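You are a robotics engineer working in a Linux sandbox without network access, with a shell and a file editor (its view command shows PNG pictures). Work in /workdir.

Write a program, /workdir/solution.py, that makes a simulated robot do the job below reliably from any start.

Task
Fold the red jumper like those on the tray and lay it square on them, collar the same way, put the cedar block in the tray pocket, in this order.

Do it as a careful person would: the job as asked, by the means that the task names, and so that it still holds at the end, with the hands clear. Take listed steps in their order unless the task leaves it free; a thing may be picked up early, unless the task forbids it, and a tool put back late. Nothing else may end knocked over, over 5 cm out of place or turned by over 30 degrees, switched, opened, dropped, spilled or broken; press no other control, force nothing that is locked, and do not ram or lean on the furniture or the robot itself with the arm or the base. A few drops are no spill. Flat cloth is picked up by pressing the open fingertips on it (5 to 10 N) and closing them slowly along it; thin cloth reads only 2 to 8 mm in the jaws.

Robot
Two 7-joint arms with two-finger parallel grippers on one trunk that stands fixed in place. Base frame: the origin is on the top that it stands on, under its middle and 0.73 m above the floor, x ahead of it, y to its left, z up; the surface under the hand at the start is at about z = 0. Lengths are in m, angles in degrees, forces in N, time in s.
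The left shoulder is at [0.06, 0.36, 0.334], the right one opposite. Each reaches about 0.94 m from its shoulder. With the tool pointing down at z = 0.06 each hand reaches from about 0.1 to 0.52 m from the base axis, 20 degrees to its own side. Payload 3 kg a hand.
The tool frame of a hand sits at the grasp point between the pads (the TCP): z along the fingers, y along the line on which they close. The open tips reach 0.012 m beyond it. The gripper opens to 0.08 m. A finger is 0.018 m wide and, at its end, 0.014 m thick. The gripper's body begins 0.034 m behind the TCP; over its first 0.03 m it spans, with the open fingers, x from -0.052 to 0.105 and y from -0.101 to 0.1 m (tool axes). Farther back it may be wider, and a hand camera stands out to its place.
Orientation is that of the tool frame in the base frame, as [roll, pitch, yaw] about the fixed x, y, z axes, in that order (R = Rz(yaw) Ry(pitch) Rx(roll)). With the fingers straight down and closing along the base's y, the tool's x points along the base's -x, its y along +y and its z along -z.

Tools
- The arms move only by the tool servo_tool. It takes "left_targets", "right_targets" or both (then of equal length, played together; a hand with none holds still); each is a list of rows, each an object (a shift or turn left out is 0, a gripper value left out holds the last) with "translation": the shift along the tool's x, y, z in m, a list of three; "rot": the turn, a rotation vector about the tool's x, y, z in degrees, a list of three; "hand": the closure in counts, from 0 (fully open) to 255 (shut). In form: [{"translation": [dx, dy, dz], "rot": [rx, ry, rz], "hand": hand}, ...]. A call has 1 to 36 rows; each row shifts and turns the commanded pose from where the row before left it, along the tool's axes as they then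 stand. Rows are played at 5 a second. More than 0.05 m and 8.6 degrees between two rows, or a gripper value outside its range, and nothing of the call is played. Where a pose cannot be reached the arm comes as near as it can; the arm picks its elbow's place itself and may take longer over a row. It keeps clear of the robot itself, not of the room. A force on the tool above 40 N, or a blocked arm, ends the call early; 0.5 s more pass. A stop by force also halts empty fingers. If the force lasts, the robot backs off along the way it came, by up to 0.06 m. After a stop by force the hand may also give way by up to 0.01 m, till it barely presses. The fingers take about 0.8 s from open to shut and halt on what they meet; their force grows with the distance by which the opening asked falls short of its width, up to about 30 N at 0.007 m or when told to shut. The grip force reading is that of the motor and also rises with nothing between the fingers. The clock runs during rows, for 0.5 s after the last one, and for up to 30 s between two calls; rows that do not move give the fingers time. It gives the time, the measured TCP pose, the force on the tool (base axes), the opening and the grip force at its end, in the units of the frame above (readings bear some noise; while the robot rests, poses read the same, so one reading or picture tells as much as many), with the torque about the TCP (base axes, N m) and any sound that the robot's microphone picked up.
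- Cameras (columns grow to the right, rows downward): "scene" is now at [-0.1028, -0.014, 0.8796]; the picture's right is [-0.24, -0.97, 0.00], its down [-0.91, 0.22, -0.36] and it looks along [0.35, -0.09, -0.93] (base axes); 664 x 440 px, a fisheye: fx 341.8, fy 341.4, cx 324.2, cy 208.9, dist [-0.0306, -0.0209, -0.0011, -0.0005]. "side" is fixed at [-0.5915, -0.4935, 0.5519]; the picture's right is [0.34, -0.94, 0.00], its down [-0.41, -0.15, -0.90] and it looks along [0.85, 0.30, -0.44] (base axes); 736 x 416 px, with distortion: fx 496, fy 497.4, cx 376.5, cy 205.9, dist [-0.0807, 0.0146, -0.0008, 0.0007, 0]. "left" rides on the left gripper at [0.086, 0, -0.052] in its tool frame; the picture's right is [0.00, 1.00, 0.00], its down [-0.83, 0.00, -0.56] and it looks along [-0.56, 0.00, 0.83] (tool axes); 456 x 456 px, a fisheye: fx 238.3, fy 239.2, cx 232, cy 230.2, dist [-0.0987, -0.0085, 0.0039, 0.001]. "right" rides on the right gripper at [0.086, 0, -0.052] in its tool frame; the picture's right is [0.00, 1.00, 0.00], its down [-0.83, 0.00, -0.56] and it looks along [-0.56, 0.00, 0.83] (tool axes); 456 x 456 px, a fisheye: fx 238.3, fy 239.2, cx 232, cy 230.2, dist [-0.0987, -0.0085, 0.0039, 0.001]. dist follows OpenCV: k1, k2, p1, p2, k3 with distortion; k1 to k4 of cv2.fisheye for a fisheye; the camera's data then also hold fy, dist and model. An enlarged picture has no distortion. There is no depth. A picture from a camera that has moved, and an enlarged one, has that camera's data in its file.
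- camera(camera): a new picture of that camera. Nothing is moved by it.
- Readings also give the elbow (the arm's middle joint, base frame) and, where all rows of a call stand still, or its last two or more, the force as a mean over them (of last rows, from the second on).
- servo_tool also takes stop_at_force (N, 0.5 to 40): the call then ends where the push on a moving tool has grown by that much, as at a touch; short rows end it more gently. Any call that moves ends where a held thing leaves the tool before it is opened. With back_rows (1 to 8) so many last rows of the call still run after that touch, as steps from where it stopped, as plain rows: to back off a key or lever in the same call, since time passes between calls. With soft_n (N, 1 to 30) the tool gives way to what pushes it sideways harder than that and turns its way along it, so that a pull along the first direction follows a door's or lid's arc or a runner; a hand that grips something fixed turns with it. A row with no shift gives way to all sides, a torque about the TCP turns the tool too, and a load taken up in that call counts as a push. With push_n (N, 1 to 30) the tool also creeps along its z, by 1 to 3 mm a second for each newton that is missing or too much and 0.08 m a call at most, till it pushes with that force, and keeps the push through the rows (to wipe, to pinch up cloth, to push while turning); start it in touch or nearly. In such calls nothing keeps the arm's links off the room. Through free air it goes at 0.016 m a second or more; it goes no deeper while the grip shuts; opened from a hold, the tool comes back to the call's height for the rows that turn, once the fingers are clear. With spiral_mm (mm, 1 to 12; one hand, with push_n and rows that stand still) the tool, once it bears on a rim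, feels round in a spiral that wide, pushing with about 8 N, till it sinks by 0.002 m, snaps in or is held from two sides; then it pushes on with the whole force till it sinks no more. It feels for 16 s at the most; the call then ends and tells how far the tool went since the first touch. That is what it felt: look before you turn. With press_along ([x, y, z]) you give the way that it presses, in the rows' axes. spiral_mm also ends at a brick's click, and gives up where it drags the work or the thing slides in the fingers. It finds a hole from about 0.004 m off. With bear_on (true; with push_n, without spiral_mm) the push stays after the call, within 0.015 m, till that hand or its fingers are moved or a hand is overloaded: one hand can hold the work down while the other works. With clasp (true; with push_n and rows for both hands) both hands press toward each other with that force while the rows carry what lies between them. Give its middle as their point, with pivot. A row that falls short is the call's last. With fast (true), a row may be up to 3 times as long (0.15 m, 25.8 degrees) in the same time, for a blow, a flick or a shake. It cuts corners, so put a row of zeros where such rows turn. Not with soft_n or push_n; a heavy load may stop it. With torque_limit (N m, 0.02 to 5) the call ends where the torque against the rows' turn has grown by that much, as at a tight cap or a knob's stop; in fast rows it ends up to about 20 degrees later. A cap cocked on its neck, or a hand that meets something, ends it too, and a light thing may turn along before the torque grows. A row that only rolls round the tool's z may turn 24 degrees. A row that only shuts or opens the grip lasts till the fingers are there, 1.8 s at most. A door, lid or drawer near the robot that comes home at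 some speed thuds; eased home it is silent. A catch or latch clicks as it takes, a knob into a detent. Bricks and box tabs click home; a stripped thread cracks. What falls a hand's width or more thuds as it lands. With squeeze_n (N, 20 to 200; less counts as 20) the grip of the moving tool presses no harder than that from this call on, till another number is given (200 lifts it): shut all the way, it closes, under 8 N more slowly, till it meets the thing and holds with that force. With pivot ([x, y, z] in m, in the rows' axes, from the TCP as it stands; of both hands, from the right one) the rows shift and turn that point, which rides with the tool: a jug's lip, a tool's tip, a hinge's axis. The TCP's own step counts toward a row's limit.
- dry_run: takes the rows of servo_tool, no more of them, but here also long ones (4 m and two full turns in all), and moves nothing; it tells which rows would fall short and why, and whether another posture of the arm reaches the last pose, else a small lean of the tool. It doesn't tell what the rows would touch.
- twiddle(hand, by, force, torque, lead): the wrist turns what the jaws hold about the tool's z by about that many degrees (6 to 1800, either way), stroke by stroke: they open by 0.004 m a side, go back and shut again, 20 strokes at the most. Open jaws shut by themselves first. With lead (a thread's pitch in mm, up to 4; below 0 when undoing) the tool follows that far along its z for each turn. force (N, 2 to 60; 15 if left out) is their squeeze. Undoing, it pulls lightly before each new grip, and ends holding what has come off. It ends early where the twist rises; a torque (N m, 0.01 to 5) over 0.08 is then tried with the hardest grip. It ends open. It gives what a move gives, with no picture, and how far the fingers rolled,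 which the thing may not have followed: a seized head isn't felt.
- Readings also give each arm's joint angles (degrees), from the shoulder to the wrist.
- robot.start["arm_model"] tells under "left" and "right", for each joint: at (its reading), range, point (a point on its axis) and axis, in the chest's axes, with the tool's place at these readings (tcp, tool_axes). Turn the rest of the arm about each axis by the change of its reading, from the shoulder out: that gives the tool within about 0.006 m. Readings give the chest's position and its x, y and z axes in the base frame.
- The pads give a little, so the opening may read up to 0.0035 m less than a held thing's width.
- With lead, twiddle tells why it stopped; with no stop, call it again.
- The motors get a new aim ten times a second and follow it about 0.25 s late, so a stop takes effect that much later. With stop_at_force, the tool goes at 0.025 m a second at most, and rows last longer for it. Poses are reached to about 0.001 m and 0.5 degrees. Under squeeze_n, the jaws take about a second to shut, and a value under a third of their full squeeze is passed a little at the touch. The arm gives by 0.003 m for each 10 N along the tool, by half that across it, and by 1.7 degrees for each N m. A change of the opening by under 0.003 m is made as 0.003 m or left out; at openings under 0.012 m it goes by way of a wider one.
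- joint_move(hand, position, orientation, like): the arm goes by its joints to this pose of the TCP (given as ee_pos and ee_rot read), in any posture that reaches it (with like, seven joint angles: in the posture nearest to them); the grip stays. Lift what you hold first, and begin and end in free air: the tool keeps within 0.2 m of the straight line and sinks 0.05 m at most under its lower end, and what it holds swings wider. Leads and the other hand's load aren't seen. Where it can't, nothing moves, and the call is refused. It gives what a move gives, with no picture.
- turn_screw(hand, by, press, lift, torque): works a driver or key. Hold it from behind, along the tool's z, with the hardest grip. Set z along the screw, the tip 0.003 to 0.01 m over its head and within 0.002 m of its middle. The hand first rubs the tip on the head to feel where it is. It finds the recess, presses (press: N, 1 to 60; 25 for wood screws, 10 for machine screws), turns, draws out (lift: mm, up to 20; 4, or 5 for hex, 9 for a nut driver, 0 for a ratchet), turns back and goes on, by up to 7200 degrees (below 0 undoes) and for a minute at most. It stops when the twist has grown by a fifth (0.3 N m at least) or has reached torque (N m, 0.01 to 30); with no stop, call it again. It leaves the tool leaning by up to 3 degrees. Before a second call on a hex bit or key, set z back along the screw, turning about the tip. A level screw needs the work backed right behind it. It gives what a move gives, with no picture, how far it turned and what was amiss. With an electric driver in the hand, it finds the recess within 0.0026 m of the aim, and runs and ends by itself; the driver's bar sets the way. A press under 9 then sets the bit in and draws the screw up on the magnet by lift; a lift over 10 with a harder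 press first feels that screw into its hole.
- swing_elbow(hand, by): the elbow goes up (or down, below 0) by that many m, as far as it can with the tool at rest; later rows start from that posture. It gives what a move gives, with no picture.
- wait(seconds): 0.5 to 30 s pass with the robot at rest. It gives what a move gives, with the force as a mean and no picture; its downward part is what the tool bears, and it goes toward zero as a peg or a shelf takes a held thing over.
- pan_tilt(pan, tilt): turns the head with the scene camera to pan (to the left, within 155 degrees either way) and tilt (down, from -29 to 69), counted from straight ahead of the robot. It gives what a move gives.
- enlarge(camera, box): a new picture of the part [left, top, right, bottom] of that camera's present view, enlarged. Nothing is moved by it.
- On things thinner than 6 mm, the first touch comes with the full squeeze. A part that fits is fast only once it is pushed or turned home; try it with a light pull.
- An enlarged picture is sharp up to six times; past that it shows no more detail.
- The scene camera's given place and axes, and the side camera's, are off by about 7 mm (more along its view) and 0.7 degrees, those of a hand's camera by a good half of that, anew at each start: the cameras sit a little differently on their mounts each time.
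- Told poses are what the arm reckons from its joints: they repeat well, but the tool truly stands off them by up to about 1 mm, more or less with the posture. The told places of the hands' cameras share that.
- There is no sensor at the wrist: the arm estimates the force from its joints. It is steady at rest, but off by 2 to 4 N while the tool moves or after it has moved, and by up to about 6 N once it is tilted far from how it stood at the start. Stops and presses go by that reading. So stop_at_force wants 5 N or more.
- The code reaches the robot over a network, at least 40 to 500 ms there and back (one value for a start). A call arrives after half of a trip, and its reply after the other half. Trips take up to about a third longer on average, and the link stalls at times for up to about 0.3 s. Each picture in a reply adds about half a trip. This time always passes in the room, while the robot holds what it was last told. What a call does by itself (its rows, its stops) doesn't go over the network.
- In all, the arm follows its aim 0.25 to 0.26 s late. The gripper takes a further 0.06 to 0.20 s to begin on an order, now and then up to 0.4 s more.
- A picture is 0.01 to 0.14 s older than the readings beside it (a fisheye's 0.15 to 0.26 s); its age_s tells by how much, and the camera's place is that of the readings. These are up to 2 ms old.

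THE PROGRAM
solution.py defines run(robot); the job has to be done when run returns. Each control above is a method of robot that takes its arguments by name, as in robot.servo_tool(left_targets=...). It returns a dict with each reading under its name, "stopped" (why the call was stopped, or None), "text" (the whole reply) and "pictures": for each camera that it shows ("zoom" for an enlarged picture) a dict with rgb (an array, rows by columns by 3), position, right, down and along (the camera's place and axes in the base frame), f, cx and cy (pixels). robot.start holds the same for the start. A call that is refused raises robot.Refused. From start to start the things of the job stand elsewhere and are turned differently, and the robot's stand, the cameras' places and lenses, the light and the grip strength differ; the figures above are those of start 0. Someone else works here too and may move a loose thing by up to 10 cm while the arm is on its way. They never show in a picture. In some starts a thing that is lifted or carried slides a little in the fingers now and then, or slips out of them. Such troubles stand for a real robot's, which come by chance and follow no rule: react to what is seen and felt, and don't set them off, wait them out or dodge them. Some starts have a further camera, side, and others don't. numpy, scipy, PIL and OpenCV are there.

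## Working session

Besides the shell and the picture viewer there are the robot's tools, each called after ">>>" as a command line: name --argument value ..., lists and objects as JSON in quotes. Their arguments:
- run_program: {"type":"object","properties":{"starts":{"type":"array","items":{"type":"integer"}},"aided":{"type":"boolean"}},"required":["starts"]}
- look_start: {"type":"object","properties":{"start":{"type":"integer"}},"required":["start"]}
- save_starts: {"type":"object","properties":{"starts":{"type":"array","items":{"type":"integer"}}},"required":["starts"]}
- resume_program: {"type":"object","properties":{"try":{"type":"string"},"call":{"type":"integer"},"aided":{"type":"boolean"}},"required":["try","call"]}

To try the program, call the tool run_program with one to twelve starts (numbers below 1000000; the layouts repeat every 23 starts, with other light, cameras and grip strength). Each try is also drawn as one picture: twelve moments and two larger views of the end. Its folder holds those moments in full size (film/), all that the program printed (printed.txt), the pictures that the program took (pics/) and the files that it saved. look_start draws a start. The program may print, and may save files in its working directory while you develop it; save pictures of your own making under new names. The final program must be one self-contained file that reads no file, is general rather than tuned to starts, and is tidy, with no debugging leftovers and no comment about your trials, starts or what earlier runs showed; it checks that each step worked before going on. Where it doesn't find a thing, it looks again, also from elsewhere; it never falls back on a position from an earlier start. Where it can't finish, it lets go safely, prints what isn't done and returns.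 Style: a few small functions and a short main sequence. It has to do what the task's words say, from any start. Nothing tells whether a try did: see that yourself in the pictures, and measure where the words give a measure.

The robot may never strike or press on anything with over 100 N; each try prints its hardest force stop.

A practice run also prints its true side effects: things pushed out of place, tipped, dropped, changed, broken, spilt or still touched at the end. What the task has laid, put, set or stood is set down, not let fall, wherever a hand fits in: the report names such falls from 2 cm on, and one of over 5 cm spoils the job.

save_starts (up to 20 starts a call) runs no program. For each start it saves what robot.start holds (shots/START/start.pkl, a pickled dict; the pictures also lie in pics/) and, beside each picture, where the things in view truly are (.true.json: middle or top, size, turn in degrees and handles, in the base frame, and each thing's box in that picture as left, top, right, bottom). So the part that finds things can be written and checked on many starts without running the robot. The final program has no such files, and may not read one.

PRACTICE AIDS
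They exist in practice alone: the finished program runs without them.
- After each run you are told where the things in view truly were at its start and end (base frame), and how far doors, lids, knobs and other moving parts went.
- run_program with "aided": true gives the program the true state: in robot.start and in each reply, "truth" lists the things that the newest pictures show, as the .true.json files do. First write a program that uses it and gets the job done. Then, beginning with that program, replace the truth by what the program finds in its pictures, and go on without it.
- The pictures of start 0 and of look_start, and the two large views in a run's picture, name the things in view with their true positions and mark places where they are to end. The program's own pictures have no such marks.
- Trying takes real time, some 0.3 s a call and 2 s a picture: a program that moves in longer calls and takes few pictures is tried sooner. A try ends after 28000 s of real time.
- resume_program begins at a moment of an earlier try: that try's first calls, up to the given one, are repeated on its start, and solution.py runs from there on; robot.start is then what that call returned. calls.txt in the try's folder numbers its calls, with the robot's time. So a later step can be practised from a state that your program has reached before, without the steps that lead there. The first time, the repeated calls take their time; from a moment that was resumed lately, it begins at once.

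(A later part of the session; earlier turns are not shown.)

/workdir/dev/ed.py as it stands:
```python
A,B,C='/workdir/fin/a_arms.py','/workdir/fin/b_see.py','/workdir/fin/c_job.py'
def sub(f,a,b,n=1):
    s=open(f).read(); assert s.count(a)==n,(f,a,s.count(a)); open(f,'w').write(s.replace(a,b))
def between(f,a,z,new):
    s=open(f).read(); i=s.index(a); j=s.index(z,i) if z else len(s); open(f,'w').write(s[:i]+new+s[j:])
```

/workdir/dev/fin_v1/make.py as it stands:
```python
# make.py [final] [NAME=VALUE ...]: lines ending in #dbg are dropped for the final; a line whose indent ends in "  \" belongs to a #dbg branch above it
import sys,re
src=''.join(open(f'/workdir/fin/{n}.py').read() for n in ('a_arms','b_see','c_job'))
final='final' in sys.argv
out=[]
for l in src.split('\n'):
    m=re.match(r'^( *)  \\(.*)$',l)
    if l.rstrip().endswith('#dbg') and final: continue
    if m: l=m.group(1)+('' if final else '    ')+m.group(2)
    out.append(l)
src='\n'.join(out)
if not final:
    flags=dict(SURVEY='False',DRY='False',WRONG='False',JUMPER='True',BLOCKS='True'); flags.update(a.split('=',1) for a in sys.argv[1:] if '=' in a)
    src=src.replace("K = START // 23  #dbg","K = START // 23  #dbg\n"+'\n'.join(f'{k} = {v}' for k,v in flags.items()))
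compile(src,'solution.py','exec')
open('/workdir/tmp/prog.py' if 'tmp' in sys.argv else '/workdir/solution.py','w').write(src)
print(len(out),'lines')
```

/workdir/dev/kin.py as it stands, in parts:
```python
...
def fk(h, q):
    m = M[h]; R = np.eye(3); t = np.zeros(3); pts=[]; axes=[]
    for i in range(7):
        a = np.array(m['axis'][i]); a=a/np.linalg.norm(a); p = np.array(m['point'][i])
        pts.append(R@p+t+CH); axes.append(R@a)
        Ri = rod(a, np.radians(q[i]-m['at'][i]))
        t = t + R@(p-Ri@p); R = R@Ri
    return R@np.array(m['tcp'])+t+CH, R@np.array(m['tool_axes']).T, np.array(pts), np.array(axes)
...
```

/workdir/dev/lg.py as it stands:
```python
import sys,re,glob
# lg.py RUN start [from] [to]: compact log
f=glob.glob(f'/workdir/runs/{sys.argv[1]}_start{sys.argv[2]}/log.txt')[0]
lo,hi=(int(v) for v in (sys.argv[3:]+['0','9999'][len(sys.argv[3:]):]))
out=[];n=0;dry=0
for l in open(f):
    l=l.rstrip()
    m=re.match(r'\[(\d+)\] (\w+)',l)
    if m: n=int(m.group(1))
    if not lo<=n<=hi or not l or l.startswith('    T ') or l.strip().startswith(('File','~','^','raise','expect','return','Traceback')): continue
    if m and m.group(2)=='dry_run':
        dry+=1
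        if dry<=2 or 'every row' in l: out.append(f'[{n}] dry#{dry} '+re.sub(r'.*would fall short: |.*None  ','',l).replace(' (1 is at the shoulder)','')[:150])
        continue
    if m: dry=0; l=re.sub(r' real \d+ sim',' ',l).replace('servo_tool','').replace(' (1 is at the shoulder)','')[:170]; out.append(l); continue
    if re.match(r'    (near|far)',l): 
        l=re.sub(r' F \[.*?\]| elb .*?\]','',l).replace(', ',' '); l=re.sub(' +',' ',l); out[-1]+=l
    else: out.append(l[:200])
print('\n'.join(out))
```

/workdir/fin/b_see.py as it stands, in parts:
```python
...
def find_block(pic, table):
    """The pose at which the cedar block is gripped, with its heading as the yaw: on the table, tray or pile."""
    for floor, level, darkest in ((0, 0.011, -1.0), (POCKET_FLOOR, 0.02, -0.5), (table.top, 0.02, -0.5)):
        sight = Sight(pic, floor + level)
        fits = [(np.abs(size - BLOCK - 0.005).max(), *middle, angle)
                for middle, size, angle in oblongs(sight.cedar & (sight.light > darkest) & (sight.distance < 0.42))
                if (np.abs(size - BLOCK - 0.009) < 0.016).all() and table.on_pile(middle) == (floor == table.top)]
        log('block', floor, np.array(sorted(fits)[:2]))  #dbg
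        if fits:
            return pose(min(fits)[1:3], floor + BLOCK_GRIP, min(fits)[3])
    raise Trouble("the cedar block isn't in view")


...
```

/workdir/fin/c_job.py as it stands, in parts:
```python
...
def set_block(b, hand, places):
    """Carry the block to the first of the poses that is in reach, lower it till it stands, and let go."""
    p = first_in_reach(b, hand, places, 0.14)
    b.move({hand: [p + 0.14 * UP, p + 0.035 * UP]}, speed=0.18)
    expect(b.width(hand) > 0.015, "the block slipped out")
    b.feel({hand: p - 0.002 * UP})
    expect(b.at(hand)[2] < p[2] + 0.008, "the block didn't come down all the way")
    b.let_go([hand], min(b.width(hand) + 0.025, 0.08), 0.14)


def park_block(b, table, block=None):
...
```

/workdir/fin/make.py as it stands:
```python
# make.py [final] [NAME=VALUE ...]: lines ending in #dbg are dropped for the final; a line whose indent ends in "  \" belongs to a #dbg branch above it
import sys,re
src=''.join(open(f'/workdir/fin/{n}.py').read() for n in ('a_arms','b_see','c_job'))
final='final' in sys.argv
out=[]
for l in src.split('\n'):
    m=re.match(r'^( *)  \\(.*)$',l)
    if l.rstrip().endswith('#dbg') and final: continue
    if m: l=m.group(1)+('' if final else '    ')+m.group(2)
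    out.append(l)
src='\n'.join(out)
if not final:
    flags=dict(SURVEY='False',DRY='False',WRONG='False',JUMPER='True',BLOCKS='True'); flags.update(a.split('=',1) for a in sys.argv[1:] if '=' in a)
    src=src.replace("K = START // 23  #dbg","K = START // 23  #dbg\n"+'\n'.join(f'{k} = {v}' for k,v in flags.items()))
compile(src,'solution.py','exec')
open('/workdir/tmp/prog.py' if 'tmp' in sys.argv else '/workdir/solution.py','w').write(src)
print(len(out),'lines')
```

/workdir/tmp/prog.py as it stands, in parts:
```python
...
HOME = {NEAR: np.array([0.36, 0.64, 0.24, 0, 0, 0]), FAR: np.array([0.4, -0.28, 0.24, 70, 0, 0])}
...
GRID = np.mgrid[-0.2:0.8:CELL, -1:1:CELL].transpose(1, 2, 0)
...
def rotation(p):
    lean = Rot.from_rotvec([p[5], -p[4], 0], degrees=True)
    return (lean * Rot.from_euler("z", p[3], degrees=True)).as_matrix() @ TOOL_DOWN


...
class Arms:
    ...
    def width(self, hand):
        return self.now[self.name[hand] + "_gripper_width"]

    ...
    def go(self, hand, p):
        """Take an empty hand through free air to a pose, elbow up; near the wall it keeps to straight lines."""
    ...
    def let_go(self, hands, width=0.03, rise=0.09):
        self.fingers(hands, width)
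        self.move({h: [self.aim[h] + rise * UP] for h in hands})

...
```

```bash
cd /workdir; for s in 0 18 13 8 2 15; do echo "### $s"; python3 dev/lg.py 026 $s | grep -B9 -m1 "^TROUBLE" | cut -c1-250;  python3 dev/lg.py 026 $s | grep -A2 -m1 "^TROUBLE" | cut -c1-150; done
```

```text
### 0
chosen near [   0.007    0.123    0.02  -127.405    6.075    7.944]
[28]   28.3 near [0.007 0.122 0.08 ] [-127. 7. 13.] w 0.08 q [43 -18 75 173 32 31 -43]
block 0 [[  0.004   0.011   0.123 141.34 ]]
block true [0.006 0.122 0.011] -39.0
[30]   29.6 near [0.011 0.123 0.045] [-127. 7. 11.] w 0.08 q [-2 -10 117 173 26 17 -39]
[31]   31.4 near [0.011 0.123 0.02 ] [-127. 7. 11.] w 0.08 q [-27 -17 150 170 54 9 -60]
[32]   33.1 near [0.01 0.123 0.02 ] [-128. 6. 8.] w 0.0695 q [-27 -16 150 170 54 9 -60]
[33]   35.2 stopped in row 4 (right hand): the held thing left the tool; the commanded pose is now the measured one near [0.048 0.122 0.098] [-35. 0. 0.] w 0.0 q [42 -24 67 173 32 39 -39]
SHORT 0.244
TROUBLE ways)
TROUBLE ways)
<run_path>.Trouble: stopped in row 4 (right hand): the held thing left the tool; the commanded pose is now the measured one
[34]   36.0 far [ 0.28 -0.66 0.3 ] [0. 0. 0.] w 0.08 q [-26 -32 -26 152 -17 58 -40]
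### 18
chosen near [  0.38   -0.35    0.02   33.502 -25.016 -16.559]
[23]   50.5 near [ 0.379 -0.352 0.057] [ 34. -25. -17.] w 0.0315 q [39 71 37 61 -6 54 90]
[24]   53.1 near [ 0.38 -0.349 0.019] [ 34. -25. -17.] w 0.0315 q [40 76 38 57 -8 54 90]
[25]   54.7 near [ 0.38 -0.349 0.018] [ 33. -25. -16.] w 0.0566 q [40 76 38 57 -8 54 89]
[26]   56.5 near [ 0.379 -0.35 0.159] [ 33. -25. -16.] w 0.0566 q [36 61 40 65 -5 60 94]
[27] pan_tilt  58.1
[29] joint_move REFUSED it found no way there; nothing moved
[30]   61.4 stopped in row 10 (left hand): the force on the tool passed its limit at 40 N (the readings are from after the ['left hand out of reach, approached as far as  far [ 0.362 -0.397 0.259] [70. 0. 0.] w 0.08 q [2 -33 -10 160 -6 64 -53]
SHORT 0.124
TROUBLE , in check
TROUBLE , in check
<run_path>.Trouble: stopped in row 10 (left hand): the force on the tool passed its limit at 40 N (the readings are from after the stop); the commande
[31]   62.4 far [ 0.362 -0.397 0.259] [ 51. -10. 1.] w 0.08 q [2 -33 -9 160 -6 64 -52]
### 13
chosen near [  0.38   -0.221   0.02  -36.972  -3.995   3.007]
[23]   48.7 near [ 0.379 -0.222 0.056] [-37. -4. 3.] w 0.0312 q [28 53 39 94 -37 52 44]
[24]   51.5 stopped in row 9 (right hand): the force on the tool changed by as much as was asked; the commanded pose now l near [ 0.38 -0.221 0.019] [-37. -4. 3.] w 0.0312 q [29 57 38 92 -40 50 45]
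[25]   52.6 near [ 0.38 -0.221 0.019] [-37. -4. 3.] w 0.0562 q [29 57 38 92 -40 50 45]
[26]   54.4 near [ 0.381 -0.221 0.16 ] [-37. -4. 3.] w 0.0562 q [23 44 46 94 -32 61 42]
[27] pan_tilt  56.0
[29] joint_move REFUSED it found no way there; nothing moved
[30]   59.4  ['left hand out of reach, approached as far as the arm can: row 10 (row 10: the arm would meet the other arm; short by 0.015 m and 3.0 degrees)'] far [ 0.383 -0.335 0.25 ] [70. 0. 0.] w 0.0788 q [9 -32 -5 162 -3 54 -55]
SHORT 0.058
TROUBLE         ~~~~~~~~~^^^^^^^^^^^^^
TROUBLE         ~~~~~~~~~^^^^^^^^^^^^^
    self.check(ways)
<run_path>.Trouble: a hand fell short
### 8
chosen near [  0.364  -0.35    0.02  -41.767  -0.      0.   ]
[21]   39.2 near [ 0.362 -0.35 0.055] [-42. 0. 0.] w 0.0314 q [62 63 8 61 -9 57 29]
[22]   41.7 near [ 0.364 -0.35 0.02 ] [-42. 0. 0.] w 0.0314 q [62 68 8 58 -9 55 28]
[23]   43.3 near [ 0.364 -0.35 0.02 ] [-42. -0. -0.] w 0.0566 q [62 67 8 58 -9 55 28]
[24]   44.9 near [ 0.364 -0.351 0.158] [-42. -0. -0.] w 0.0566 q [61 54 9 62 -8 65 28]
[25] pan_tilt  46.4
[27] joint_move REFUSED it found no way there; nothing moved
[28]   48.4  ['right hand out of reach, approached as far as the arm can: row 6 (row 6: the arm would meet the other arm; short by 0.016 m and 3.0 degrees)'] far [ 0.341 -0.466 0.27 ] [70. 0. 0.] w 0.0794 q [-6 -33 -14 157 -8 68 -50]
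SHORT 0.197
TROUBLE         ~~~~~~~~~^^^^^^^^^^^^^
TROUBLE         ~~~~~~~~~^^^^^^^^^^^^^
    self.check(ways)
<run_path>.Trouble: a hand fell short
### 2
block 0 [[ 0.003  0.407  0.176 60.255]]
[13] joint_move  23.9 far [ 0.279 -0.66 0.3 ] [0. 0. 0.] w 0.08 q [-27 -32 -26 152 -16 58 -41]
[14] joint_move  26.6 near [0.407 0.176 0.2 ] [-28. 0. 0.] w 0.08 q [20 -14 9 156 3 38 -2]
[15] dry#1 ['every row is in reach']
chosen near [ 0.407  0.176  0.02  60.255 -0.     0.   ]
[16]   30.2 near [0.407 0.176 0.08 ] [60. 0. 0.] w 0.08 q [16 8 11 157 -4 16 91]
block 0 [[ 0.009  0.489  0.118 90.   ]
 [ 0.013  0.412  0.184 60.255]]
block true [0.408 0.178 0.011] -119.0
TROUBLE and, block, (0, 15, -15, 30, -30, 40, -40, 90), range(0, 45, 5))
TROUBLE and, block, (0, 15, -15, 30, -30, 40, -40, 90), range(0, 45, 5))
<run_path>.Trouble: the block isn't where it was
[18]   31.5 far [ 0.28 -0.66 0.3 ] [0. 0. 0.] w 0.08 q [-27 -32 -26 152 -16 58 -41]
### 15
[9] joint_move  13.3 far [0.27 0.113 0.342] [ 90. -0. -20.] w 0.08 q [84 6 -16 107 -6 86 -21]
block 0 [[ 0.002  0.37   0.128 86.82 ]]
[11] joint_move  17.4 far [ 0.28 -0.66 0.3 ] [0. 0. 0.] w 0.08 q [-26 -32 -26 152 -16 59 -41]
[12] joint_move  20.0 near [0.37 0.128 0.2 ] [-34. 0. 0.] w 0.08 q [22 -15 16 157 7 38 -2]
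[13] dry#1 ['every row is in reach']
chosen near [  0.37    0.128   0.02  -93.18    0.      0.   ]
[14]   22.8 near [0.37 0.129 0.08 ] [-93. 0. 0.] w 0.08 q [23 7 13 158 -6 15 -53]
block 0 [[ 0.001  0.422  0.181 90.   ]]
block true [0.42  0.184 0.011] -90.0
TROUBLE and, block, (0, 15, -15, 30, -30, 40, -40, 90), range(0, 45, 5))
TROUBLE and, block, (0, 15, -15, 30, -30, 40, -40, 90), range(0, 45, 5))
<run_path>.Trouble: the block isn't where it was
[16]   23.7 far [ 0.28 -0.66 0.3 ] [0. 0. 0.] w 0.08 q [-26 -32 -26 152 -16 59 -41]
```

```bash
cd /workdir; python3 - <<'E'
exec(open('/workdir/dev/ed.py').read())
sub(B,"(sight.distance < 0.42))\n","(sight.distance < 0.42) & (GRID[..., 0] < table.edge))\n")
sub(C,"    b.let_go([hand], min(b.width(hand) + 0.025, 0.08), 0.14)\n","    b.let_go([hand], min(b.width(hand) + 0.025, 0.08), 0.14)\n    b.go(hand, HOME[hand])\n")
E
python3 dev/lg.py 026 0 35 64 | grep -v "^block\|dry" | cut -c1-200 | tail -22;  python3 fin/make.py DRY=True
```

```text
[49]   66.3 near [0.037 0.166 0.02 ] [-51. -16. 20.] w 0.0215 q [-15 -24 121 169 72 43 -18] ELBOWBACK
[50]   69.3 near [0.27 0.166 0.2 ] [-30. -4. 4.] w 0.0215 q [2 -43 48 168 37 57 -14] ELBOWBACK
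chosen near [  0.38   -0.222   0.02  -29.656 -21.725  12.37 ]
[52]   73.3 near [ 0.38 -0.222 0.056] [-30. -22. 12.] w 0.0215 q [30 64 42 73 -26 77 42]
[53]   75.7 near [ 0.381 -0.222 0.02 ] [-30. -22. 12.] w 0.0215 q [32 68 40 70 -26 76 40]
[54]   77.2 near [ 0.381 -0.222 0.02 ] [-30. -22. 12.] w 0.0465 q [32 68 40 70 -26 75 40]
[55]   78.8 near [ 0.381 -0.222 0.158] [-30. -22. 12.] w 0.0465 q [29 55 44 73 -20 85 41]
[56] pan_tilt  80.3
[58] joint_move REFUSED it found no way there; nothing moved
[59]   83.0  ['left hand out of reach, approached as far as the arm can: row 10 (row 10: the arm would meet the other arm; short by 0.029 m and 7.0 degrees)'] far [ 0.378 -0.345 0.249] [70. 0. 0.] w 0
SHORT 0.069
TROUBLE         ~~~~~~~~~^^^^^^^^^^^^^
    self.check(ways)
<run_path>.Trouble: a hand fell short
[60]   83.8 far [ 0.378 -0.345 0.249] [58. -5. -0.] w 0.08 q [8 -32 -6 162 -4 55 -53]
[61]   84.9 near [ 0.381 -0.222 0.158] [-30. -22. 12.] w 0.0765 q [28 56 45 73 -22 86 42]
[62]   86.8 stopped in row 3 (left hand): the force on the tool passed its limit at 40 N (the readings are from after the near [ 0.382 -0.221 0.177] [-30. 0. 0.] w 0.0765 q [17 75 77 69 -51 99 55]
SHORT 0.043
GAVE UP
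    b.go(other(hand), HOME[other(hand)])
    self.check(ways)
<run_path>.Trouble: a hand fell short
904 lines
```

>>> run_program --starts '[0,18,8,2]' --aided true

```text
start 0: the program ran to its end; ended at 207 s after 121 calls; force stops 0; side effects: none; picture: runs/027_start0/film.png
truly, at the start (base frame, m): red jumper middle [0.144, -0.689, 0.023], its own corners (two of the hem, then the upper outer ends) [[0.121, -0.622, 0.003], [0.22, -0.787, 0.003], [0.138, -0.76, 0.035], [0.118, -0.665, 0.001]], the middle of its top edge [0.207, -0.698, 0.004], 19% lying open; cedar block middle [0.006, -0.122, 0.011], turned 39.0 degrees; tray pocket top [0.372, -0.019, 0.006], turned -111.0 degrees; knitwear tray middle [0.259, 0.025, 0.015], turned -111.0 degrees
truly, at the end (base frame, m): red jumper middle [0.144, -0.689, 0.023], its own corners (two of the hem, then the upper outer ends) [[0.121, -0.622, 0.003], [0.22, -0.787, 0.003], [0.138, -0.76, 0.035], [0.118, -0.665, 0.001]], the middle of its top edge [0.207, -0.698, 0.004], 19% lying open; cedar block middle [0.383, 0.223, 0.011], turned -55.0 degrees; tray pocket top [0.372, -0.019, 0.006], turned -111.0 degrees; knitwear tray middle [0.259, 0.025, 0.015], turned -111.0 degrees; folded grey jumper middle [0.203, 0.041, 0.044], turned -110.0 degrees; folded cream jumper middle [0.208, 0.046, 0.019], turned -113.0 degrees; red spindle cap middle [0.172, -0.36, -0.294], turned -90.0 degrees
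Not done: a hand fell short

start 18: the program ran to its end; ended at 336 s after 157 calls; force stops 0; side effects: none; picture: runs/027_start18/film.png
truly, at the start (base frame, m): red jumper middle [0.098, -0.665, 0.023], its own corners (two of the hem, then the upper outer ends) [[0.056, -0.609, 0.003], [0.201, -0.735, 0.003], [0.114, -0.735, 0.035], [0.067, -0.651, 0.001]], the middle of its top edge [0.161, -0.654, 0.004], 19% lying open; cedar block middle [0.013, -0.188, 0.011], turned -63.0 degrees; tray pocket top [0.368, 0.154, 0.006], turned -69.0 degrees
truly, at the end (base frame, m): red jumper middle [0.098, -0.665, 0.023], its own corners (two of the hem, then the upper outer ends) [[0.056, -0.609, 0.003], [0.201, -0.735, 0.003], [0.114, -0.735, 0.035], [0.067, -0.651, 0.001]], the middle of its top edge [0.161, -0.654, 0.004], 19% lying open; cedar block middle [0.38, 0.35, 0.011], turned 147.0 degrees; tray pocket top [0.368, 0.154, 0.006], turned -69.0 degrees; red spindle cap middle [0.172, -0.36, -0.294], turned -90.0 degrees; folded grey jumper middle [0.202, 0.086, 0.044], turned -68.0 degrees
Not done: a hand fell short

start 8: the program ran to its end; ended at 248 s after 131 calls; force stops 0; side effects: none; picture: runs/027_start8/film.png
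truly, at the start (base frame, m): red jumper middle [0.258, 0.582, 0.023], its own corners (two of the hem, then the upper outer ends) [[0.291, 0.521, 0.003], [0.166, 0.667, 0.003], [0.252, 0.654, 0.035], [0.287, 0.564, 0.001]], the middle of its top edge [0.194, 0.581, 0.004], 19% lying open; cedar block middle [0.339, 0.055, 0.011], turned 35.0 degrees; tray pocket top [0.112, -0.125, 0.006], turned 88.0 degrees; folded grey jumper middle [0.291, -0.126, 0.044], turned 89.0 degrees; folded cream jumper middle [0.284, -0.133, 0.019], turned 87.0 degrees
truly, at the end (base frame, m): red jumper middle [0.258, 0.582, 0.023], its own corners (two of the hem, then the upper outer ends) [[0.291, 0.521, 0.003], [0.166, 0.667, 0.003], [0.252, 0.654, 0.035], [0.287, 0.564, 0.001]], the middle of its top edge [0.194, 0.581, 0.004], 19% lying open; cedar block middle [0.119, -0.119, 0.017], turned 89.0 degrees; tray pocket top [0.112, -0.125, 0.006], turned 88.0 degrees; folded grey jumper middle [0.291, -0.126, 0.044], turned 89.0 degrees; folded cream jumper middle [0.284, -0.133, 0.019], turned 87.0 degrees; knitwear tray middle [0.233, -0.129, 0.015], turned 88.0 degrees

start 2: the program ran to its end; ended at 217 s after 107 calls; force stops 0; side effects: none; picture: runs/027_start2/film.png
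truly, at the start (base frame, m): red jumper middle [0.268, 0.689, 0.023], its own corners (two of the hem, then the upper outer ends) [[0.296, 0.624, 0.003], [0.183, 0.78, 0.003], [0.268, 0.76, 0.035], [0.296, 0.668, 0.001]], the middle of its top edge [0.204, 0.692, 0.004], 18% lying open; cedar block middle [0.408, 0.178, 0.011], turned -119.0 degrees; tray pocket top [0.141, -0.059, 0.006], turned 96.0 degrees; folded grey jumper middle [0.319, -0.034, 0.044], turned 98.0 degrees; folded cream jumper middle [0.317, -0.048, 0.019], turned 95.0 degrees
truly, at the end (base frame, m): red jumper middle [0.268, 0.688, 0.023], its own corners (two of the hem, then the upper outer ends) [[0.296, 0.624, 0.003], [0.183, 0.78, 0.003], [0.268, 0.76, 0.035], [0.296, 0.668, 0.001]], the middle of its top edge [0.204, 0.692, 0.004], 19% lying open; cedar block middle [0.373, -0.266, 0.011], turned 151.0 degrees; tray pocket top [0.141, -0.059, 0.006], turned 96.0 degrees; folded grey jumper middle [0.319, -0.034, 0.044], turned 98.0 degrees; folded cream jumper middle [0.317, -0.048, 0.019], turned 95.0 degrees; knitwear tray middle [0.262, -0.046, 0.015], turned 96.0 degrees
Not done: stopped in row 1 (left hand): the arm was blocked; the commanded pose is now the measured one
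```

```bash
cd /workdir; for s in 0 18 2 8; do echo "### $s"; python3 dev/lg.py 027 $s | grep -n -E "SHORT|REFUSED|out of reach|blocked|^TROUBLE|leant|ELBOWBACK" | cut -c1-210 | tail -n +4 | head -14; done
```

```text
### 0
51:[60]   93.6 near [0.24 0.694 0.339] [-85. 0. 0.] w 0.0 q [-26 -36 -32 147 -20 66 -130] ELBOWBACK far [0.24 0.065 0.34 ] [90. 0. 10.] w 0.0 q [48 -21 18 141 14 51 -34]
59:[68] joint_move REFUSED it found no way there; nothing moved
60:[69]   112.4  ['left hand out of reach, approached as far as the arm can: row 7 (row 7: the arm would meet the other arm; short by 0.009 m and 2.0 degrees)'] far [0.415 0.314 0.28 ] [90. 3. 5.] w 0.035 q [43
61:SHORT 0.023
104:[115]   201.6  ['left hand out of reach, approached as far as the arm can: row 2 (row 2: the arm would meet the other arm; short by 0.013 m and 2.0 degrees)'] near [0.411 0.45 0.079] [-90. 0. -10.] w 0.0 q 
105:SHORT 0.207
106:TROUBLE ^^^^^^^^^^^^^^^^^^^^^^^^^^^^^^
110:[117]   203.6  ['left hand out of reach, approached as far as the arm can: row 1 (row 1: the arm would meet the other arm; short by 0.025 m and 0.0 degrees)'] far [0.405 0.31 0.066] [90. 0. 0.] w 0.03 q [63
111:SHORT 0.154
### 18
19:TROUBLE and, block, (0, 15, -15, 30, -30, 40, -40, 90), range(0, 45, 5))
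22:[19]   37.9 near [0.01 0.189 0.081] [-118. 14. 28.] w 0.08 q [44 -25 82 173 34 51 -31] ELBOWBACK
28:[25]   58.0 far [ 0.281 -0.66 0.296] [0. 0. 0.] w 0.08 q [17 -64 -61 148 -52 82 -11] ELBOWBACK
30:[27] joint_move  62.5 near [0.27 0.191 0.2 ] [-26. -9. 7.] w 0.08 q [-1 -42 46 167 32 62 -12] ELBOWBACK
33:[29]   66.7 near [0.068 0.192 0.08 ] [-124. 16. 30.] w 0.08 q [30 -33 90 174 35 51 -48] ELBOWBACK
36:[31]   68.4 near [0.068 0.192 0.045] [-124. 17. 28.] w 0.08 q [12 -28 109 173 38 40 -48] ELBOWBACK
37:[32]   70.6 near [0.068 0.192 0.021] [-124. 17. 28.] w 0.08 q [-1 -29 125 172 46 31 -51] ELBOWBACK
38:[33]   72.2 near [0.068 0.192 0.021] [-124. 17. 25.] w 0.0315 q [-1 -29 125 172 46 31 -51] ELBOWBACK
39:[34]   73.8 stopped in row 5 (right hand): the held thing left the tool; the commanded pose is now the measured one near [0.103 0.192 0.101] [-26. -9. 7.] w 0.0 q [25 -37 82 173 35 58 -45] ELBOWBACK
40:SHORT 0.194
41:TROUBLE ways)
44:[36]   76.4 near [0.103 0.192 0.101] [-106. 9. 33.] w 0.0299 q [25 -37 82 173 35 58 -45] ELBOWBACK
50:[42]   95.5 far [ 0.28 -0.66 0.299] [0. 0. 0.] w 0.08 q [17 -64 -61 148 -52 82 -11] ELBOWBACK
52:[44] joint_move  99.9 near [0.27 0.194 0.2 ] [-26. -9. 7.] w 0.0299 q [-2 -42 46 168 32 62 -13] ELBOWBACK
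### 2
94:[101]   208.4 stopped in row 1 (left hand): the arm was blocked; the commanded pose is now the measured one ['the left upper arm leant on something, up to 125 N'] near [0.29 0.035 0.098] [-84. -14. -17.] w 0
95:SHORT 0.128
96:TROUBLE elf.check(ways)
97:<run_path>.Trouble: stopped in row 1 (left hand): the arm was blocked; the commanded pose is now the measured one
100:[104]   212.8 near [0.29 0.035 0.098] [-84. 8. -20.] w 0.0651 q [-27 -56 100 157 110 49 -100] ELBOWBACK
105:<run_path>.Trouble: stopped in row 1 (left hand): the arm was blocked; the commanded pose is now the measured one
### 8
```

```bash
cd /workdir; python3 dev/lg.py 027 2 88 104 | cut -c1-330; echo; python3 dev/lg.py 027 0 64 72 | cut -c1-400;  python3 dev/lg.py 027 0 110 116 | cut -c1-400; echo; python3 dev/lg.py 027 18 120 160 | grep -B3 -m1 SHORT| cut -c1-400
```

```text
[88] joint_move  185.8 near [0.374 0.358 0.118] [-90. -8. -3.] w 0.0299 q [-37 -11 41 166 20 32 -106]
[89] joint_move  188.9 far [0.374 0.219 0.118] [90. -8. 10.] w 0.0299 q [56 33 4 106 16 37 -43]
[90]   190.3 near [0.374 0.358 0.038] [-90. -8. -3.] w 0.0699 q [-37 12 30 164 -17 14 -80] far [0.374 0.217 0.039] [90. -8. 10.] w 0.0699 q [55 42 6 104 16 30 -45]
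[91]   191.8 near [0.374 0.358 0.038] [-90. -8. -3.] w 0.0 q [-37 12 30 164 -17 14 -80] far [0.374 0.218 0.038] [90. -8. 10.] w 0.0 q [55 43 6 104 16 30 -45]
[92]   195.3 near [0.324 0.358 0.27 ] [-90. -20. -17.] w 0.0 q [-44 -39 33 157 29 86 -121] far [0.323 0.217 0.27 ] [ 90. -20. 2.] w 0.0 q [54 22 8 97 17 69 -36]
[94]   199.7 near [0.408 0.047 0.206] [-84. 26. -7.] w 0.0 q [-34 -56 89 150 82 36 -91] ELBOWBACK far [ 0.421 -0.092 0.206] [96. 24. 12.] w 0.0 q [17 -9 15 161 -27 1 -36]
[97]   203.4 near [0.289 0.034 0.1 ] [-84. 9. -20.] w 0.0 q [-30 -43 102 156 108 37 -104] ELBOWBACK far [ 0.303 -0.104 0.1 ] [96. 6. -0.] w 0.0 q [23 -1 21 166 -23 11 -30]
[99]   205.0 near [0.289 0.034 0.099] [-84. 9. -20.] w 0.035 q [-30 -43 102 156 108 38 -104] ELBOWBACK far [ 0.303 -0.104 0.1 ] [96. 6. -0.] w 0.035 q [23 -1 21 166 -23 11 -30]
[101]   208.4 stopped in row 1 (left hand): the arm was blocked; the commanded pose is now the measured one ['the left upper arm leant on something, up to 125 N'] near [0.29 0.035 0.098] [-84. -14. -17.] w 0.035 q [-27 -56 100 157 110 49 -100] ELBOWBACK far [ 0.303 -0.104 0.1 ] [ 96. -16. 2.] w 0.035 q [23 -1 21 166 -23 11 -30]
SHORT 0.128
TROUBLE elf.check(ways)
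<run_path>.Trouble: stopped in row 1 (left hand): the arm was blocked; the commanded pose is now the measured one
[102]   209.8 far [ 0.303 -0.104 0.1 ] [96. 7. -0.] w 0.0651 q [23 -1 21 166 -23 11 -30]
[103]   211.5 far [ 0.302 -0.104 0.22 ] [96. 0. 0.] w 0.0651 q [36 -25 12 162 7 42 -55]
[104]   212.8 near [0.29 0.035 0.098] [-84. 8. -20.] w 0.0651 q [-27 -56 100 157 110 49 -100] ELBOWBACK

[64]   106.8 near [0.504 0.723 0.076] [-85. 0. 0.] w 0.0 q [-1 35 -37 120 36 36 -148] far [0.505 0.039 0.076] [90. 0. 10.] w 0.0 q [11 34 28 120 -18 24 -40]
[65]   107.9 far [0.506 0.039 0.076] [90. 0. 10.] w 0.035 q [11 34 28 120 -18 24 -40]
[66]   109.1 far [0.505 0.037 0.165] [90. 0. 10.] w 0.035 q [4 23 36 122 -10 33 -44]
[67]   110.4 far [0.433 0.038 0.2 ] [90. 0. 0.] w 0.035 q [9 12 38 127 -11 44 -35]
[68] joint_move REFUSED it found no way there; nothing moved
[69]   112.4  ['left hand out of reach, approached as far as the arm can: row 7 (row 7: the arm would meet the other arm; short by 0.009 m and 2.0 degrees)'] far [0.415 0.314 0.28 ] [90. 3. 5.] w 0.035 q [43 47 33 62 -25 75 -17]
SHORT 0.023
[70]   113.5 near [0.505 0.722 0.076] [-85. 0. 0.] w 0.035 q [-1 36 -37 120 36 36 -148]
[71]   114.7 near [0.505 0.722 0.165] [-85. 0. 0.] w 0.035 q [6 25 -47 121 26 44 -142]
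[72] joint_move  116.8 far [0.317 0.272 0.109] [90. 0. 12.] w 0.035 q [78 36 -12 105 23 30 -39]
[110] joint_move  189.2 near [0.391 0.45 0.118] [-90. 6. -11.] w 0.03 q [-51 -8 39 165 43 24 -143]
[111]   193.9 far [0.391 0.31 0.119] [90. 8. 10.] w 0.03 q [33 53 39 86 -48 45 0]
[112] joint_move  196.7 far [0.392 0.31 0.118] [90. 8. 10.] w 0.03 q [68 44 -5 89 1 35 -26]
[113]   197.9 near [0.392 0.45 0.038] [-90. 8. -10.] w 0.07 q [-53 18 41 161 54 1 -158] far [0.391 0.311 0.038] [90. 8. 10.] w 0.07 q [68 53 -4 86 0 28 -24]
[114]   199.3 near [0.392 0.45 0.038] [-90. 8. -10.] w 0.0 q [-53 18 41 161 54 0 -158] far [0.391 0.31 0.038] [90. 8. 10.] w 0.0 q [68 53 -4 86 0 28 -25]
[115]   201.6  ['left hand out of reach, approached as far as the arm can: row 2 (row 2: the arm would meet the other arm; short by 0.013 m and 2.0 degrees)'] near [0.411 0.45 0.079] [-90. 0. -10.] w 0.0 q [2 6 -13 160 40 18 -140] far [0.405 0.31 0.066] [90. 0. 10.] w 0.0 q [63 51 -1 84 2 34 -29]
SHORT 0.207
TROUBLE ^^^^^^^^^^^^^^^^^^^^^^^^^^^^^^
    self.check(ways)
<run_path>.Trouble: a hand fell short
[116]   202.8 far [0.405 0.31 0.066] [90. 4. 10.] w 0.03 q [63 51 0 84 2 34 -29]

[149]   326.5 near [0.388 0.45 0.038] [-90. 8. -10.] w 0.0699 q [-56 18 43 162 53 -1 -157] far [0.388 0.31 0.038] [90. 8. 10.] w 0.0699 q [-87 -61 145 84 45 36 -49]
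[150]   328.2 near [0.388 0.45 0.038] [-90. 8. -10.] w 0.0 q [-55 18 43 162 52 -1 -157] far [0.388 0.31 0.038] [90. 8. 10.] w 0.0 q [-87 -61 145 84 45 36 -49]
[151]   329.4  ['left hand out of reach, approached as far as the arm can: row 2 (row 2: the arm would meet the other arm; short by 0.02 m and 2.0 degrees)'] near [0.408 0.45 0.079] [-90. 0. -10.] w 0.0 q [-40 5 26 161 31 16 -134] far [0.399 0.31 0.061] [90. 0. 10.] w 0.0 q [-88 -60 143 82 47 41 -51]
SHORT 0.212
```

```bash
cd /workdir; cat dev/kin.py; python3 - <<'E'
import pickle,numpy as np
np.set_printoptions(suppress=True,precision=3)
s=pickle.load(open('/workdir/shots/0/start.pkl','rb'))
for k,v in s['arm_model']['left'].items(): print(k,np.array(v).round(3).tolist())
E
grep -l "meet the other" runs/0{17,18,19,20}_*/log.txt; ls runs | grep -E "^0(19|20)" | tr '\n' ' '
```

```text
import numpy as np
from scipy.spatial.transform import Rotation as Rot
import pickle
M = pickle.load(open('/workdir/shots/0/start.pkl','rb'))['arm_model']
CH = np.array([0,0,0.334])
def rod(a, t):
    K = np.array([[0,-a[2],a[1]],[a[2],0,-a[0]],[-a[1],a[0],0]])
    return np.eye(3)+np.sin(t)*K+(1-np.cos(t))*K@K
def fk(h, q):
    m = M[h]; R = np.eye(3); t = np.zeros(3); pts=[]; axes=[]
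    for i in range(7):
        a = np.array(m['axis'][i]); a=a/np.linalg.norm(a); p = np.array(m['point'][i])
        pts.append(R@p+t+CH); axes.append(R@a)
        Ri = rod(a, np.radians(q[i]-m['at'][i]))
        t = t + R@(p-Ri@p); R = R@Ri
    return R@np.array(m['tcp'])+t+CH, R@np.array(m['tool_axes']).T, np.array(pts), np.array(axes)
def ik(h, p, R, q0, it=100):
    q = np.array(q0,float); lo,hi = np.array(M[h]['range']).T
    for _ in range(it):
        x,Rx,pts,axes = fk(h,q)
        e = np.r_[p-x, 0.3*Rot.from_matrix(R@Rx.T).as_rotvec()]
        if np.linalg.norm(e)<3e-4: break
        J = np.vstack([np.cross(axes,x-pts).T, 0.3*axes.T])
        free = np.ones(7)
        for _ in range(3):
            Jf = J*free
            dq = np.degrees(Jf.T@np.linalg.solve(Jf@Jf.T+1e-4*np.eye(6), e))
            hit = ((q>=hi-1e-6)&(dq>0))|((q<=lo+1e-6)&(dq<0))
            if not hit.any(): break
            free[hit]=0
        q = np.clip(q+dq*min(1,10/np.abs(dq).max()),lo,hi)
    return q, np.linalg.norm(e)
at [40.33, 24.03, 4.22, 88.93, -1.88, 67.11, 44.92]
range [[-164.0, 164.0], [-99.0, 99.0], [-164.0, 164.0], [6.0, 174.0], [-164.0, 164.0], [-33.0, 179.0], [-209.0, 119.0]]
point [[0.06, 0.36, 0.0], [0.06, 0.36, 0.0], [0.158, 0.277, 0.289], [0.211, 0.224, 0.255], [0.487, -0.047, 0.182], [0.487, -0.047, 0.182], [0.549, -0.109, 0.075]]
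axis [[0.0, 0.0, -1.0], [0.647, 0.762, 0.0], [-0.31, 0.264, -0.913], [0.697, 0.717, -0.03], [-0.652, 0.65, 0.389], [0.706, 0.708, 0.0], [-0.0, -0.0, 1.0]]
runs/017_start24/log.txt
runs/017_start28/log.txt
runs/017_start33/log.txt
runs/018_start65/log.txt
runs/020_start33/log.txt
019_start0 019_start17 019_start18 019_start51 019_start62 019_start65 019_start8 019_start9 020_start0 020_start2 020_start24 020_start26 020_start33 020_start35 020_start5 020_start50 020_start52 020_start61 020_start62 020_start8 Traceback (most recent call last):
  File "<stdin>", line 4, in <module>
numpy._core._exceptions._UFuncOutputCastingError: Cannot cast ufunc 'multiply' output from dtype('float64') to dtype('bool') with casting rule 'same_kind'
```

```bash
cd /workdir; grep -h -A2 "meet the other" runs/020_start33/log.txt runs/018_start65/log.txt | cut -c1-260 | head -8; cat > dev/col.py <<'E'
exec(open('/workdir/dev/kin.py').read())
np.set_printoptions(suppress=True,precision=3,linewidth=200)
def caps(h,q):
    x,R,P,A=fk(h,q); z=R[:,2]
    w7=x-0.207*z
    return {'upper':(P[1],P[3]),'fore':(P[3],P[4]),'w56':(P[4]-0.03*A[5],P[4]+0.03*A[5]),'w7':(x-0.26*z,x-0.1*z),'palm':(x-0.06*z-0.075*R[:,1],x-0.06*z+0.075*R[:,1]),'cam':(x-0.06*z,x-0.06*z+0.086*R[:,0])}
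def seg(a,b):
    t=np.linspace(0,1,25)[:,None]; return np.linalg.norm((a[0]+t*(a[1]-a[0]))[:,None]-(b[0]+t*(b[1]-b[0]))[None],axis=2).min()
def pairs(qn,qf,near):
    far='left' if near=='right' else 'right'
    N,F=caps(near,qn),caps(far,qf)
    return sorted((round(seg(a,b),3),i,j) for i,a in N.items() for j,b in F.items())[:5]
if __name__=='__main__':
  for lab,qn,qf,near in [('113 ok',[-53,18,41,161,54,1,-158],[68,53,-4,86,0,28,-24],'right'),('115 meet',[2,6,-13,160,40,18,-140],[63,51,-1,84,2,34,-29],'right'),
    ('151 meet',[-40,5,26,161,31,16,-134],[-88,-60,143,82,47,41,-51],'right'),('B90 ok',[-37,12,30,164,-17,14,-80],[55,42,6,104,16,30,-45],'left'),('B92 ok',[-44,-39,33,157,29,86,-121],[54,22,8,97,17,69,-36],'left'),
    ('69 meet',[-1,35,-37,120,36,36,-148],[43,47,33,62,-25,75,-17],'right')]:
    print(lab,pairs(qn,qf,near))
    for h,q in ((near,qn),('left' if near=='right' else 'right',qf)):
        x,R,P,A=fk(h,q); m=np.array([1,1 if near=='left' else -1,1]); print('   tcp',x*m,'elbow',P[3]*m,'wrist',P[4]*m,'w7',(x-0.207*R[:,2])*m)
E
python3 dev/col.py
```

```text
[89] servo_tool real 45 sim 226.8  ['left hand out of reach, approached as far as the arm can: row 4 (row 4: the arm would meet the other arm; short by 0.01 m and 2.0 degrees)']
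    near [ 0.288 -0.023  0.162] [-116.  -19.  -29.] F [-2.8, 1.8, 0.5] w 0.0401 q [-39, 16, 95, 153, 66, 16, -125] elb [0.17 0.35 0.64] 
    far [ 0.224 -0.152  0.152] [ 64. -11. -11.] F [1.5, -0.2, 0.8] w 0.0395 q [5, -33, 61, 166, 25, 54, -27] elb [-0.08 -0.3   0.62] ELBOWBACK
--
[56] servo_tool real 2 sim 100.0  ['right hand out of reach, approached as far as the arm can: row 6 (row 6: the arm would meet the other arm; short by 0.009 m and 4.0 degrees)']
    far [0.176 0.296 0.114] [162.  -5.   0.] F [1.1, 0.3, -1.8] w 0.0 q [24, 70, 70, 94, -56, 66, -51] elb [ 0.31 -0.16  0.41] 
TROUBLE Traceback (most recent call last):
113 ok [(np.float64(0.118), 'w56', 'w7'), (np.float64(0.13), 'fore', 'w7'), (np.float64(0.152), 'palm', 'palm'), (np.float64(0.154), 'cam', 'cam'), (np.float64(0.154), 'cam', 'palm')]
   tcp [0.39  0.447 0.035] elbow [0.198 0.453 0.615] wrist [0.329 0.406 0.248] w7 [0.363 0.486 0.237]
   tcp [0.384 0.315 0.042] elbow [ 0.178 -0.082  0.459] wrist [0.32  0.199 0.224] w7 [0.355 0.277 0.243]
115 meet [(np.float64(0.13), 'w56', 'w7'), (np.float64(0.154), 'fore', 'w7'), (np.float64(0.16), 'cam', 'cam'), (np.float64(0.16), 'cam', 'palm'), (np.float64(0.16), 'palm', 'cam')]
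   tcp [0.408 0.446 0.075] elbow [0.174 0.375 0.64 ] wrist [0.343 0.416 0.288] w7 [0.4   0.482 0.278]
   tcp [0.411 0.307 0.069] elbow [ 0.196 -0.096  0.469] wrist [0.352 0.195 0.256] w7 [0.394 0.271 0.273]
151 meet [(np.float64(0.138), 'w56', 'w7'), (np.float64(0.162), 'fore', 'w7'), (np.float64(0.163), 'cam', 'palm'), (np.float64(0.163), 'palm', 'cam'), (np.float64(0.163), 'palm', 'palm')]
   tcp [0.41  0.452 0.081] elbow [0.161 0.398 0.642] wrist [0.335 0.427 0.291] w7 [0.398 0.488 0.285]
   tcp [0.399 0.311 0.061] elbow [ 0.099 -0.052  0.435] wrist [0.312 0.22  0.247] w7 [0.379 0.274 0.264]
B90 ok [(np.float64(0.15), 'palm', 'palm'), (np.float64(0.151), 'cam', 'palm'), (np.float64(0.152), 'cam', 'cam'), (np.float64(0.152), 'palm', 'cam'), (np.float64(0.158), 'w7', 'cam')]
   tcp [0.376 0.36  0.041] elbow [0.193 0.409 0.628] wrist [0.317 0.386 0.256] w7 [0.403 0.371 0.246]
   tcp [0.371 0.223 0.045] elbow [ 0.209 -0.132  0.514] wrist [0.337 0.122 0.243] w7 [0.399 0.185 0.246]
B92 ok [(np.float64(0.155), 'palm', 'palm'), (np.float64(0.157), 'w56', 'w7'), (np.float64(0.159), 'cam', 'cam'), (np.float64(0.159), 'cam', 'palm'), (np.float64(0.159), 'palm', 'cam')]
   tcp [0.321 0.358 0.269] elbow [-0.013  0.227  0.623] wrist [0.324 0.381 0.493] w7 [0.392 0.42  0.453]
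   tcp [0.318 0.22  0.276] elbow [ 0.165 -0.196  0.596] wrist [0.34  0.137 0.484] w7 [0.389 0.209 0.47 ]
69 meet [(np.float64(0.155), 'fore', 'w7'), (np.float64(0.155), 'upper', 'w7'), (np.float64(0.198), 'upper', 'w56'), (np.float64(0.201), 'fore', 'w56'), (np.float64(0.201), 'upper', 'palm')]
   tcp [0.507 0.721 0.078] elbow [0.294 0.414 0.555] wrist [0.466 0.642 0.285] w7 [0.506 0.72  0.285]
   tcp [0.414 0.316 0.284] elbow [ 0.233 -0.137  0.499] wrist [0.382 0.226 0.487] w7 [0.408 0.31  0.491]
```

```bash
cd /workdir; python3 fin/make.py tmp >/dev/null; cat > tmp/k2.py <<'E'
import os; os.chdir('/workdir/tmp'); exec(open('/workdir/tmp/prog.py').read()); __name__='x'
exec(open('/workdir/dev/col.py').read())
def follow(h,q,ps,n=30):
    m=np.array([1,1 if h==NEARNAME else -1,1]) if False else np.array([1,1 if NEARNAME=='left' else -1,1])
    for a,b in zip(ps,ps[1:]):
        for p in np.linspace(a,b,n): q,e=ik(h,p[:3]*m,rotation(p)*np.outer(m,m),q)
        print(q.round(),round(e,4),fk(h,q)[2][3]*m)
NEARNAME='left'
follow('left',[-44,-39,33,157,29,86,-121],np.array([[0.324,0.358,0.27,-90,-20,-17],[0.39,0.047,0.267,-84,15,-7],[0.408,0.047,0.206,-84,26,-7],[0.289,0.034,0.1,-84,9,-20],[0.29,0.035,0.098,-84,-14,-17]]))
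print('real [-34 -56 89 150 82 36 -91] [-30 -43 102 156 108 37 -104] [-27 -56 100 157 110 49 -100]')
follow('right',[54,22,8,97,17,69,-36],np.array([[0.323,0.217,0.27,90,-20,2],[0.4,-0.092,0.267,96,15,12],[0.421,-0.092,0.206,96,24,12],[0.303,-0.104,0.1,96,6,0]]))
print('real [17 -9 15 161 -27 1 -36] [23 -1 21 166 -23 11 -30]')
E
python3 tmp/k2.py; grep -n "_two.pkl\|two" runs/020_start0/log.txt | head -3; grep -E "^    (near|far)" runs/020_start0/log.txt | tail -22 | sed -E 's/ F \[[^]]*\]//' | cut -c1-140
```

```text
[-29. -56.  73. 147.  65.  55. -83.] 0.0 [-0.119  0.17   0.53 ]
[-34. -57.  89. 149.  82.  37. -90.] 0.0 [-0.113  0.144  0.508]
[ -29.  -46.  101.  157.  109.   40. -103.] 0.0001 [-0.11   0.174  0.541]
[-44. -39.  99. 151.  85.  60. -96.] 0.0 [-0.033  0.155  0.57 ]
real [-34 -56 89 150 82 36 -91] [-30 -43 102 156 108 37 -104] [-27 -56 100 157 110 49 -100]
[ 41. -22.  -3. 159.  -3.  24. -56.] 0.0 [ 0.033 -0.391  0.658]
[ 18.  -9.  15. 161. -27.   1. -36.] 0.0 [ 0.081 -0.331  0.659]
[ 26.  -1.  18. 166. -20.  11. -32.] 0.0 [ 0.113 -0.306  0.652]
real [17 -9 15 161 -27 1 -36] [23 -1 21 166 -23 11 -30]
    far [ 0.4  -0.15  0.25] [90.  0.  0.] w 0.08 q [36, -19, -4, 152, -2, 47, -57] elb [ 0.04 -0.38  0.66] 
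    near [0.313 0.6   0.372] [  0. -20.   0.] w 0.08 q [-70, -31, 28, 138, 0, 84, -47] elb [0.06 0.25 0.64] 
    near [0.203 0.788 0.109] [181.   0.   0.] w 0.08 q [-41, 10, -28, 147, 12, 24, 102] elb [0.13 0.47 0.63] 
    near [0.203 0.788 0.018] [181.   0.   0.] w 0.045 q [-51, 26, -15, 143, 30, 14, 88] elb [0.18 0.54 0.58] 
    near [0.203 0.788 0.016] [181.   0.   0.] w 0.0452 q [-51, 27, -15, 142, 30, 14, 88] elb [0.18 0.54 0.58] 
    near [0.203 0.788 0.016] [181.   0.   0.] w 0.0045 q [-50, 27, -15, 142, 30, 13, 88] elb [0.18 0.54 0.58] 
    near [0.435 0.202 0.781] [-80.  12.  -5.] w 0.0035 q [18, -10, 3, 61, 1, 116, -58] elb [0.08 0.35 0.66] 
    far [ 0.41 -0.11  0.36] [85.  0. 50.] w 0.08 q [66, -39, -40, 155, 34, 36, -82] elb [ 0.05 -0.52  0.62] 
    near [0.44 0.2  0.78] [-10.  12.  -5.] w 0.0035 q [13, -9, 8, 60, 2, 116, 12] elb [0.09 0.34 0.66] 
    near [0.46 0.63 0.42] [-10.   0.   0.] w 0.0035 q [-1, -16, -29, 121, -8, 74, -37] elb [0.04 0.4  0.66] 
    far [0.42  0.242 0.241] [90. -0. -5.] w 0.08 q [59, 35, 1, 81, -3, 68, -29] elb [ 0.19 -0.15  0.55] 
```

```bash
cd /workdir; grep -h "^table" runs/02[2-7]_*/log.txt /dev/null | head -0; for d in runs/02[2-7]_*; do s=${d##*start}; echo "$((s%23)) $(grep -m1 '^table' $d/log.txt | cut -d' ' -f2)"; done | sort -n -u -k1,1 | tr '\n' ';'; ls shots | tr '\n' ' '; ls shots/0 shots/0/pics; python3 -c "
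import json;d=json.load(open('/workdir/shots/2/pics/000_scene.true.json'));print(json.dumps(d)[:1500])"; nproc
```

```text
0 0.625;1 0.632;2 0.463;3 0.469;4 0.621;5 0.622;7 0.63;8 0.417;9 0.636;10 0.629;12 0.473;13 0.627;14 0.634;15 0.463;16 0.627;18 0.619;19 0.469;20 0.64;21 0.631;0 1 10 11 12 13 14 15 16 17 18 19 2 20 21 22 23 24 25 26 27 28 29 3 30 31 32 33 34 35 36 37 38 39 4 5 6 7 8 9 shots/0:
pics
start.pkl

shots/0/pics:
000_left.json
000_left.png
000_left.true.json
000_right.json
000_right.png
000_right.true.json
000_scene.json
000_scene.png
000_scene.true.json
000_side.json
000_side.png
000_side.true.json
{"time_s": 0.0, "things": [{"name": "red jumper", "centre": [0.268, 0.689, 0.023], "corners": [[0.368, 0.745, 0.008], [0.237, 0.808, 0.015], [0.213, 0.623, 0.009], [0.276, 0.583, 0.017]], "top_z": 0.07, "own_corners": [[0.296, 0.624, 0.003], [0.183, 0.78, 0.003], [0.268, 0.76, 0.035], [0.296, 0.668, 0.001]], "lies_open": 0.18, "neck": [0.204, 0.692, 0.004], "box": [151, 203, 192, 240]}, {"name": "cedar block", "centre": [0.408, 0.178, 0.011], "size": [0.07, 0.032, 0.022], "yaw": -119.0, "tilt": 0, "foot_top_z": [0.0, 0.022], "box": [312, 224, 335, 247]}, {"name": "tray pocket", "top": [0.141, -0.059, 0.006], "size": [0.218, 0.065], "yaw": 96.0}, {"name": "folded grey jumper", "centre": [0.319, -0.034, 0.044], "size": [0.184, 0.183, 0.026], "yaw": 98.0, "tilt": 0, "foot_top_z": [0.032, 0.057], "box": [352, 243, 419, 310]}, {"name": "folded cream jumper", "centre": [0.317, -0.048, 0.019], "size": [0.184, 0.183, 0.026], "yaw": 95.0, "tilt": 0, "foot_top_z": [0.005, 0.033], "box": [352, 259, 420, 317]}]}
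2
```

```bash
cd /workdir; sed -i "s|exec(open('/workdir/dev/col.py').read())|exec(open('/workdir/dev/col.py').read()); __name__=_n|; s|with mp.Pool(2)|with mp.get_context('fork').Pool(2)|" dev/fake.py; export OMP_NUM_THREADS=1; time python3 dev/fake.py 0,2 2>&1 | tail -40
```

```text
multiprocessing.pool.RemoteTraceback: 
"""
Traceback (most recent call last):
  File "/workdir/dev/fake.py", line 100, in sim
    run(r); Arms.let_go=lg
    ~~~^^^
  File "prog", line 889, in run
  File "prog", line 869, in face_jumper
  File "prog", line 523, in search
  File "prog", line 242, in go
  File "prog", line 315, in move
  File "prog", line 304, in play
  File "prog", line 137, in show
TypeError: can't multiply sequence by non-int of type 'numpy.bool'
"""

The above exception was the direct cause of the following exception:

Traceback (most recent call last):
  File "/workdir/dev/fake.py", line 108, in <module>
    for o in pool.imap(sim,L): print(o,flush=True)
             ~~~~~~~~~^^^^^^^
TypeError: can't multiply sequence by non-int of type 'numpy.bool'
real	0m0.526s
user	0m0.403s
sys	0m0.064s
```

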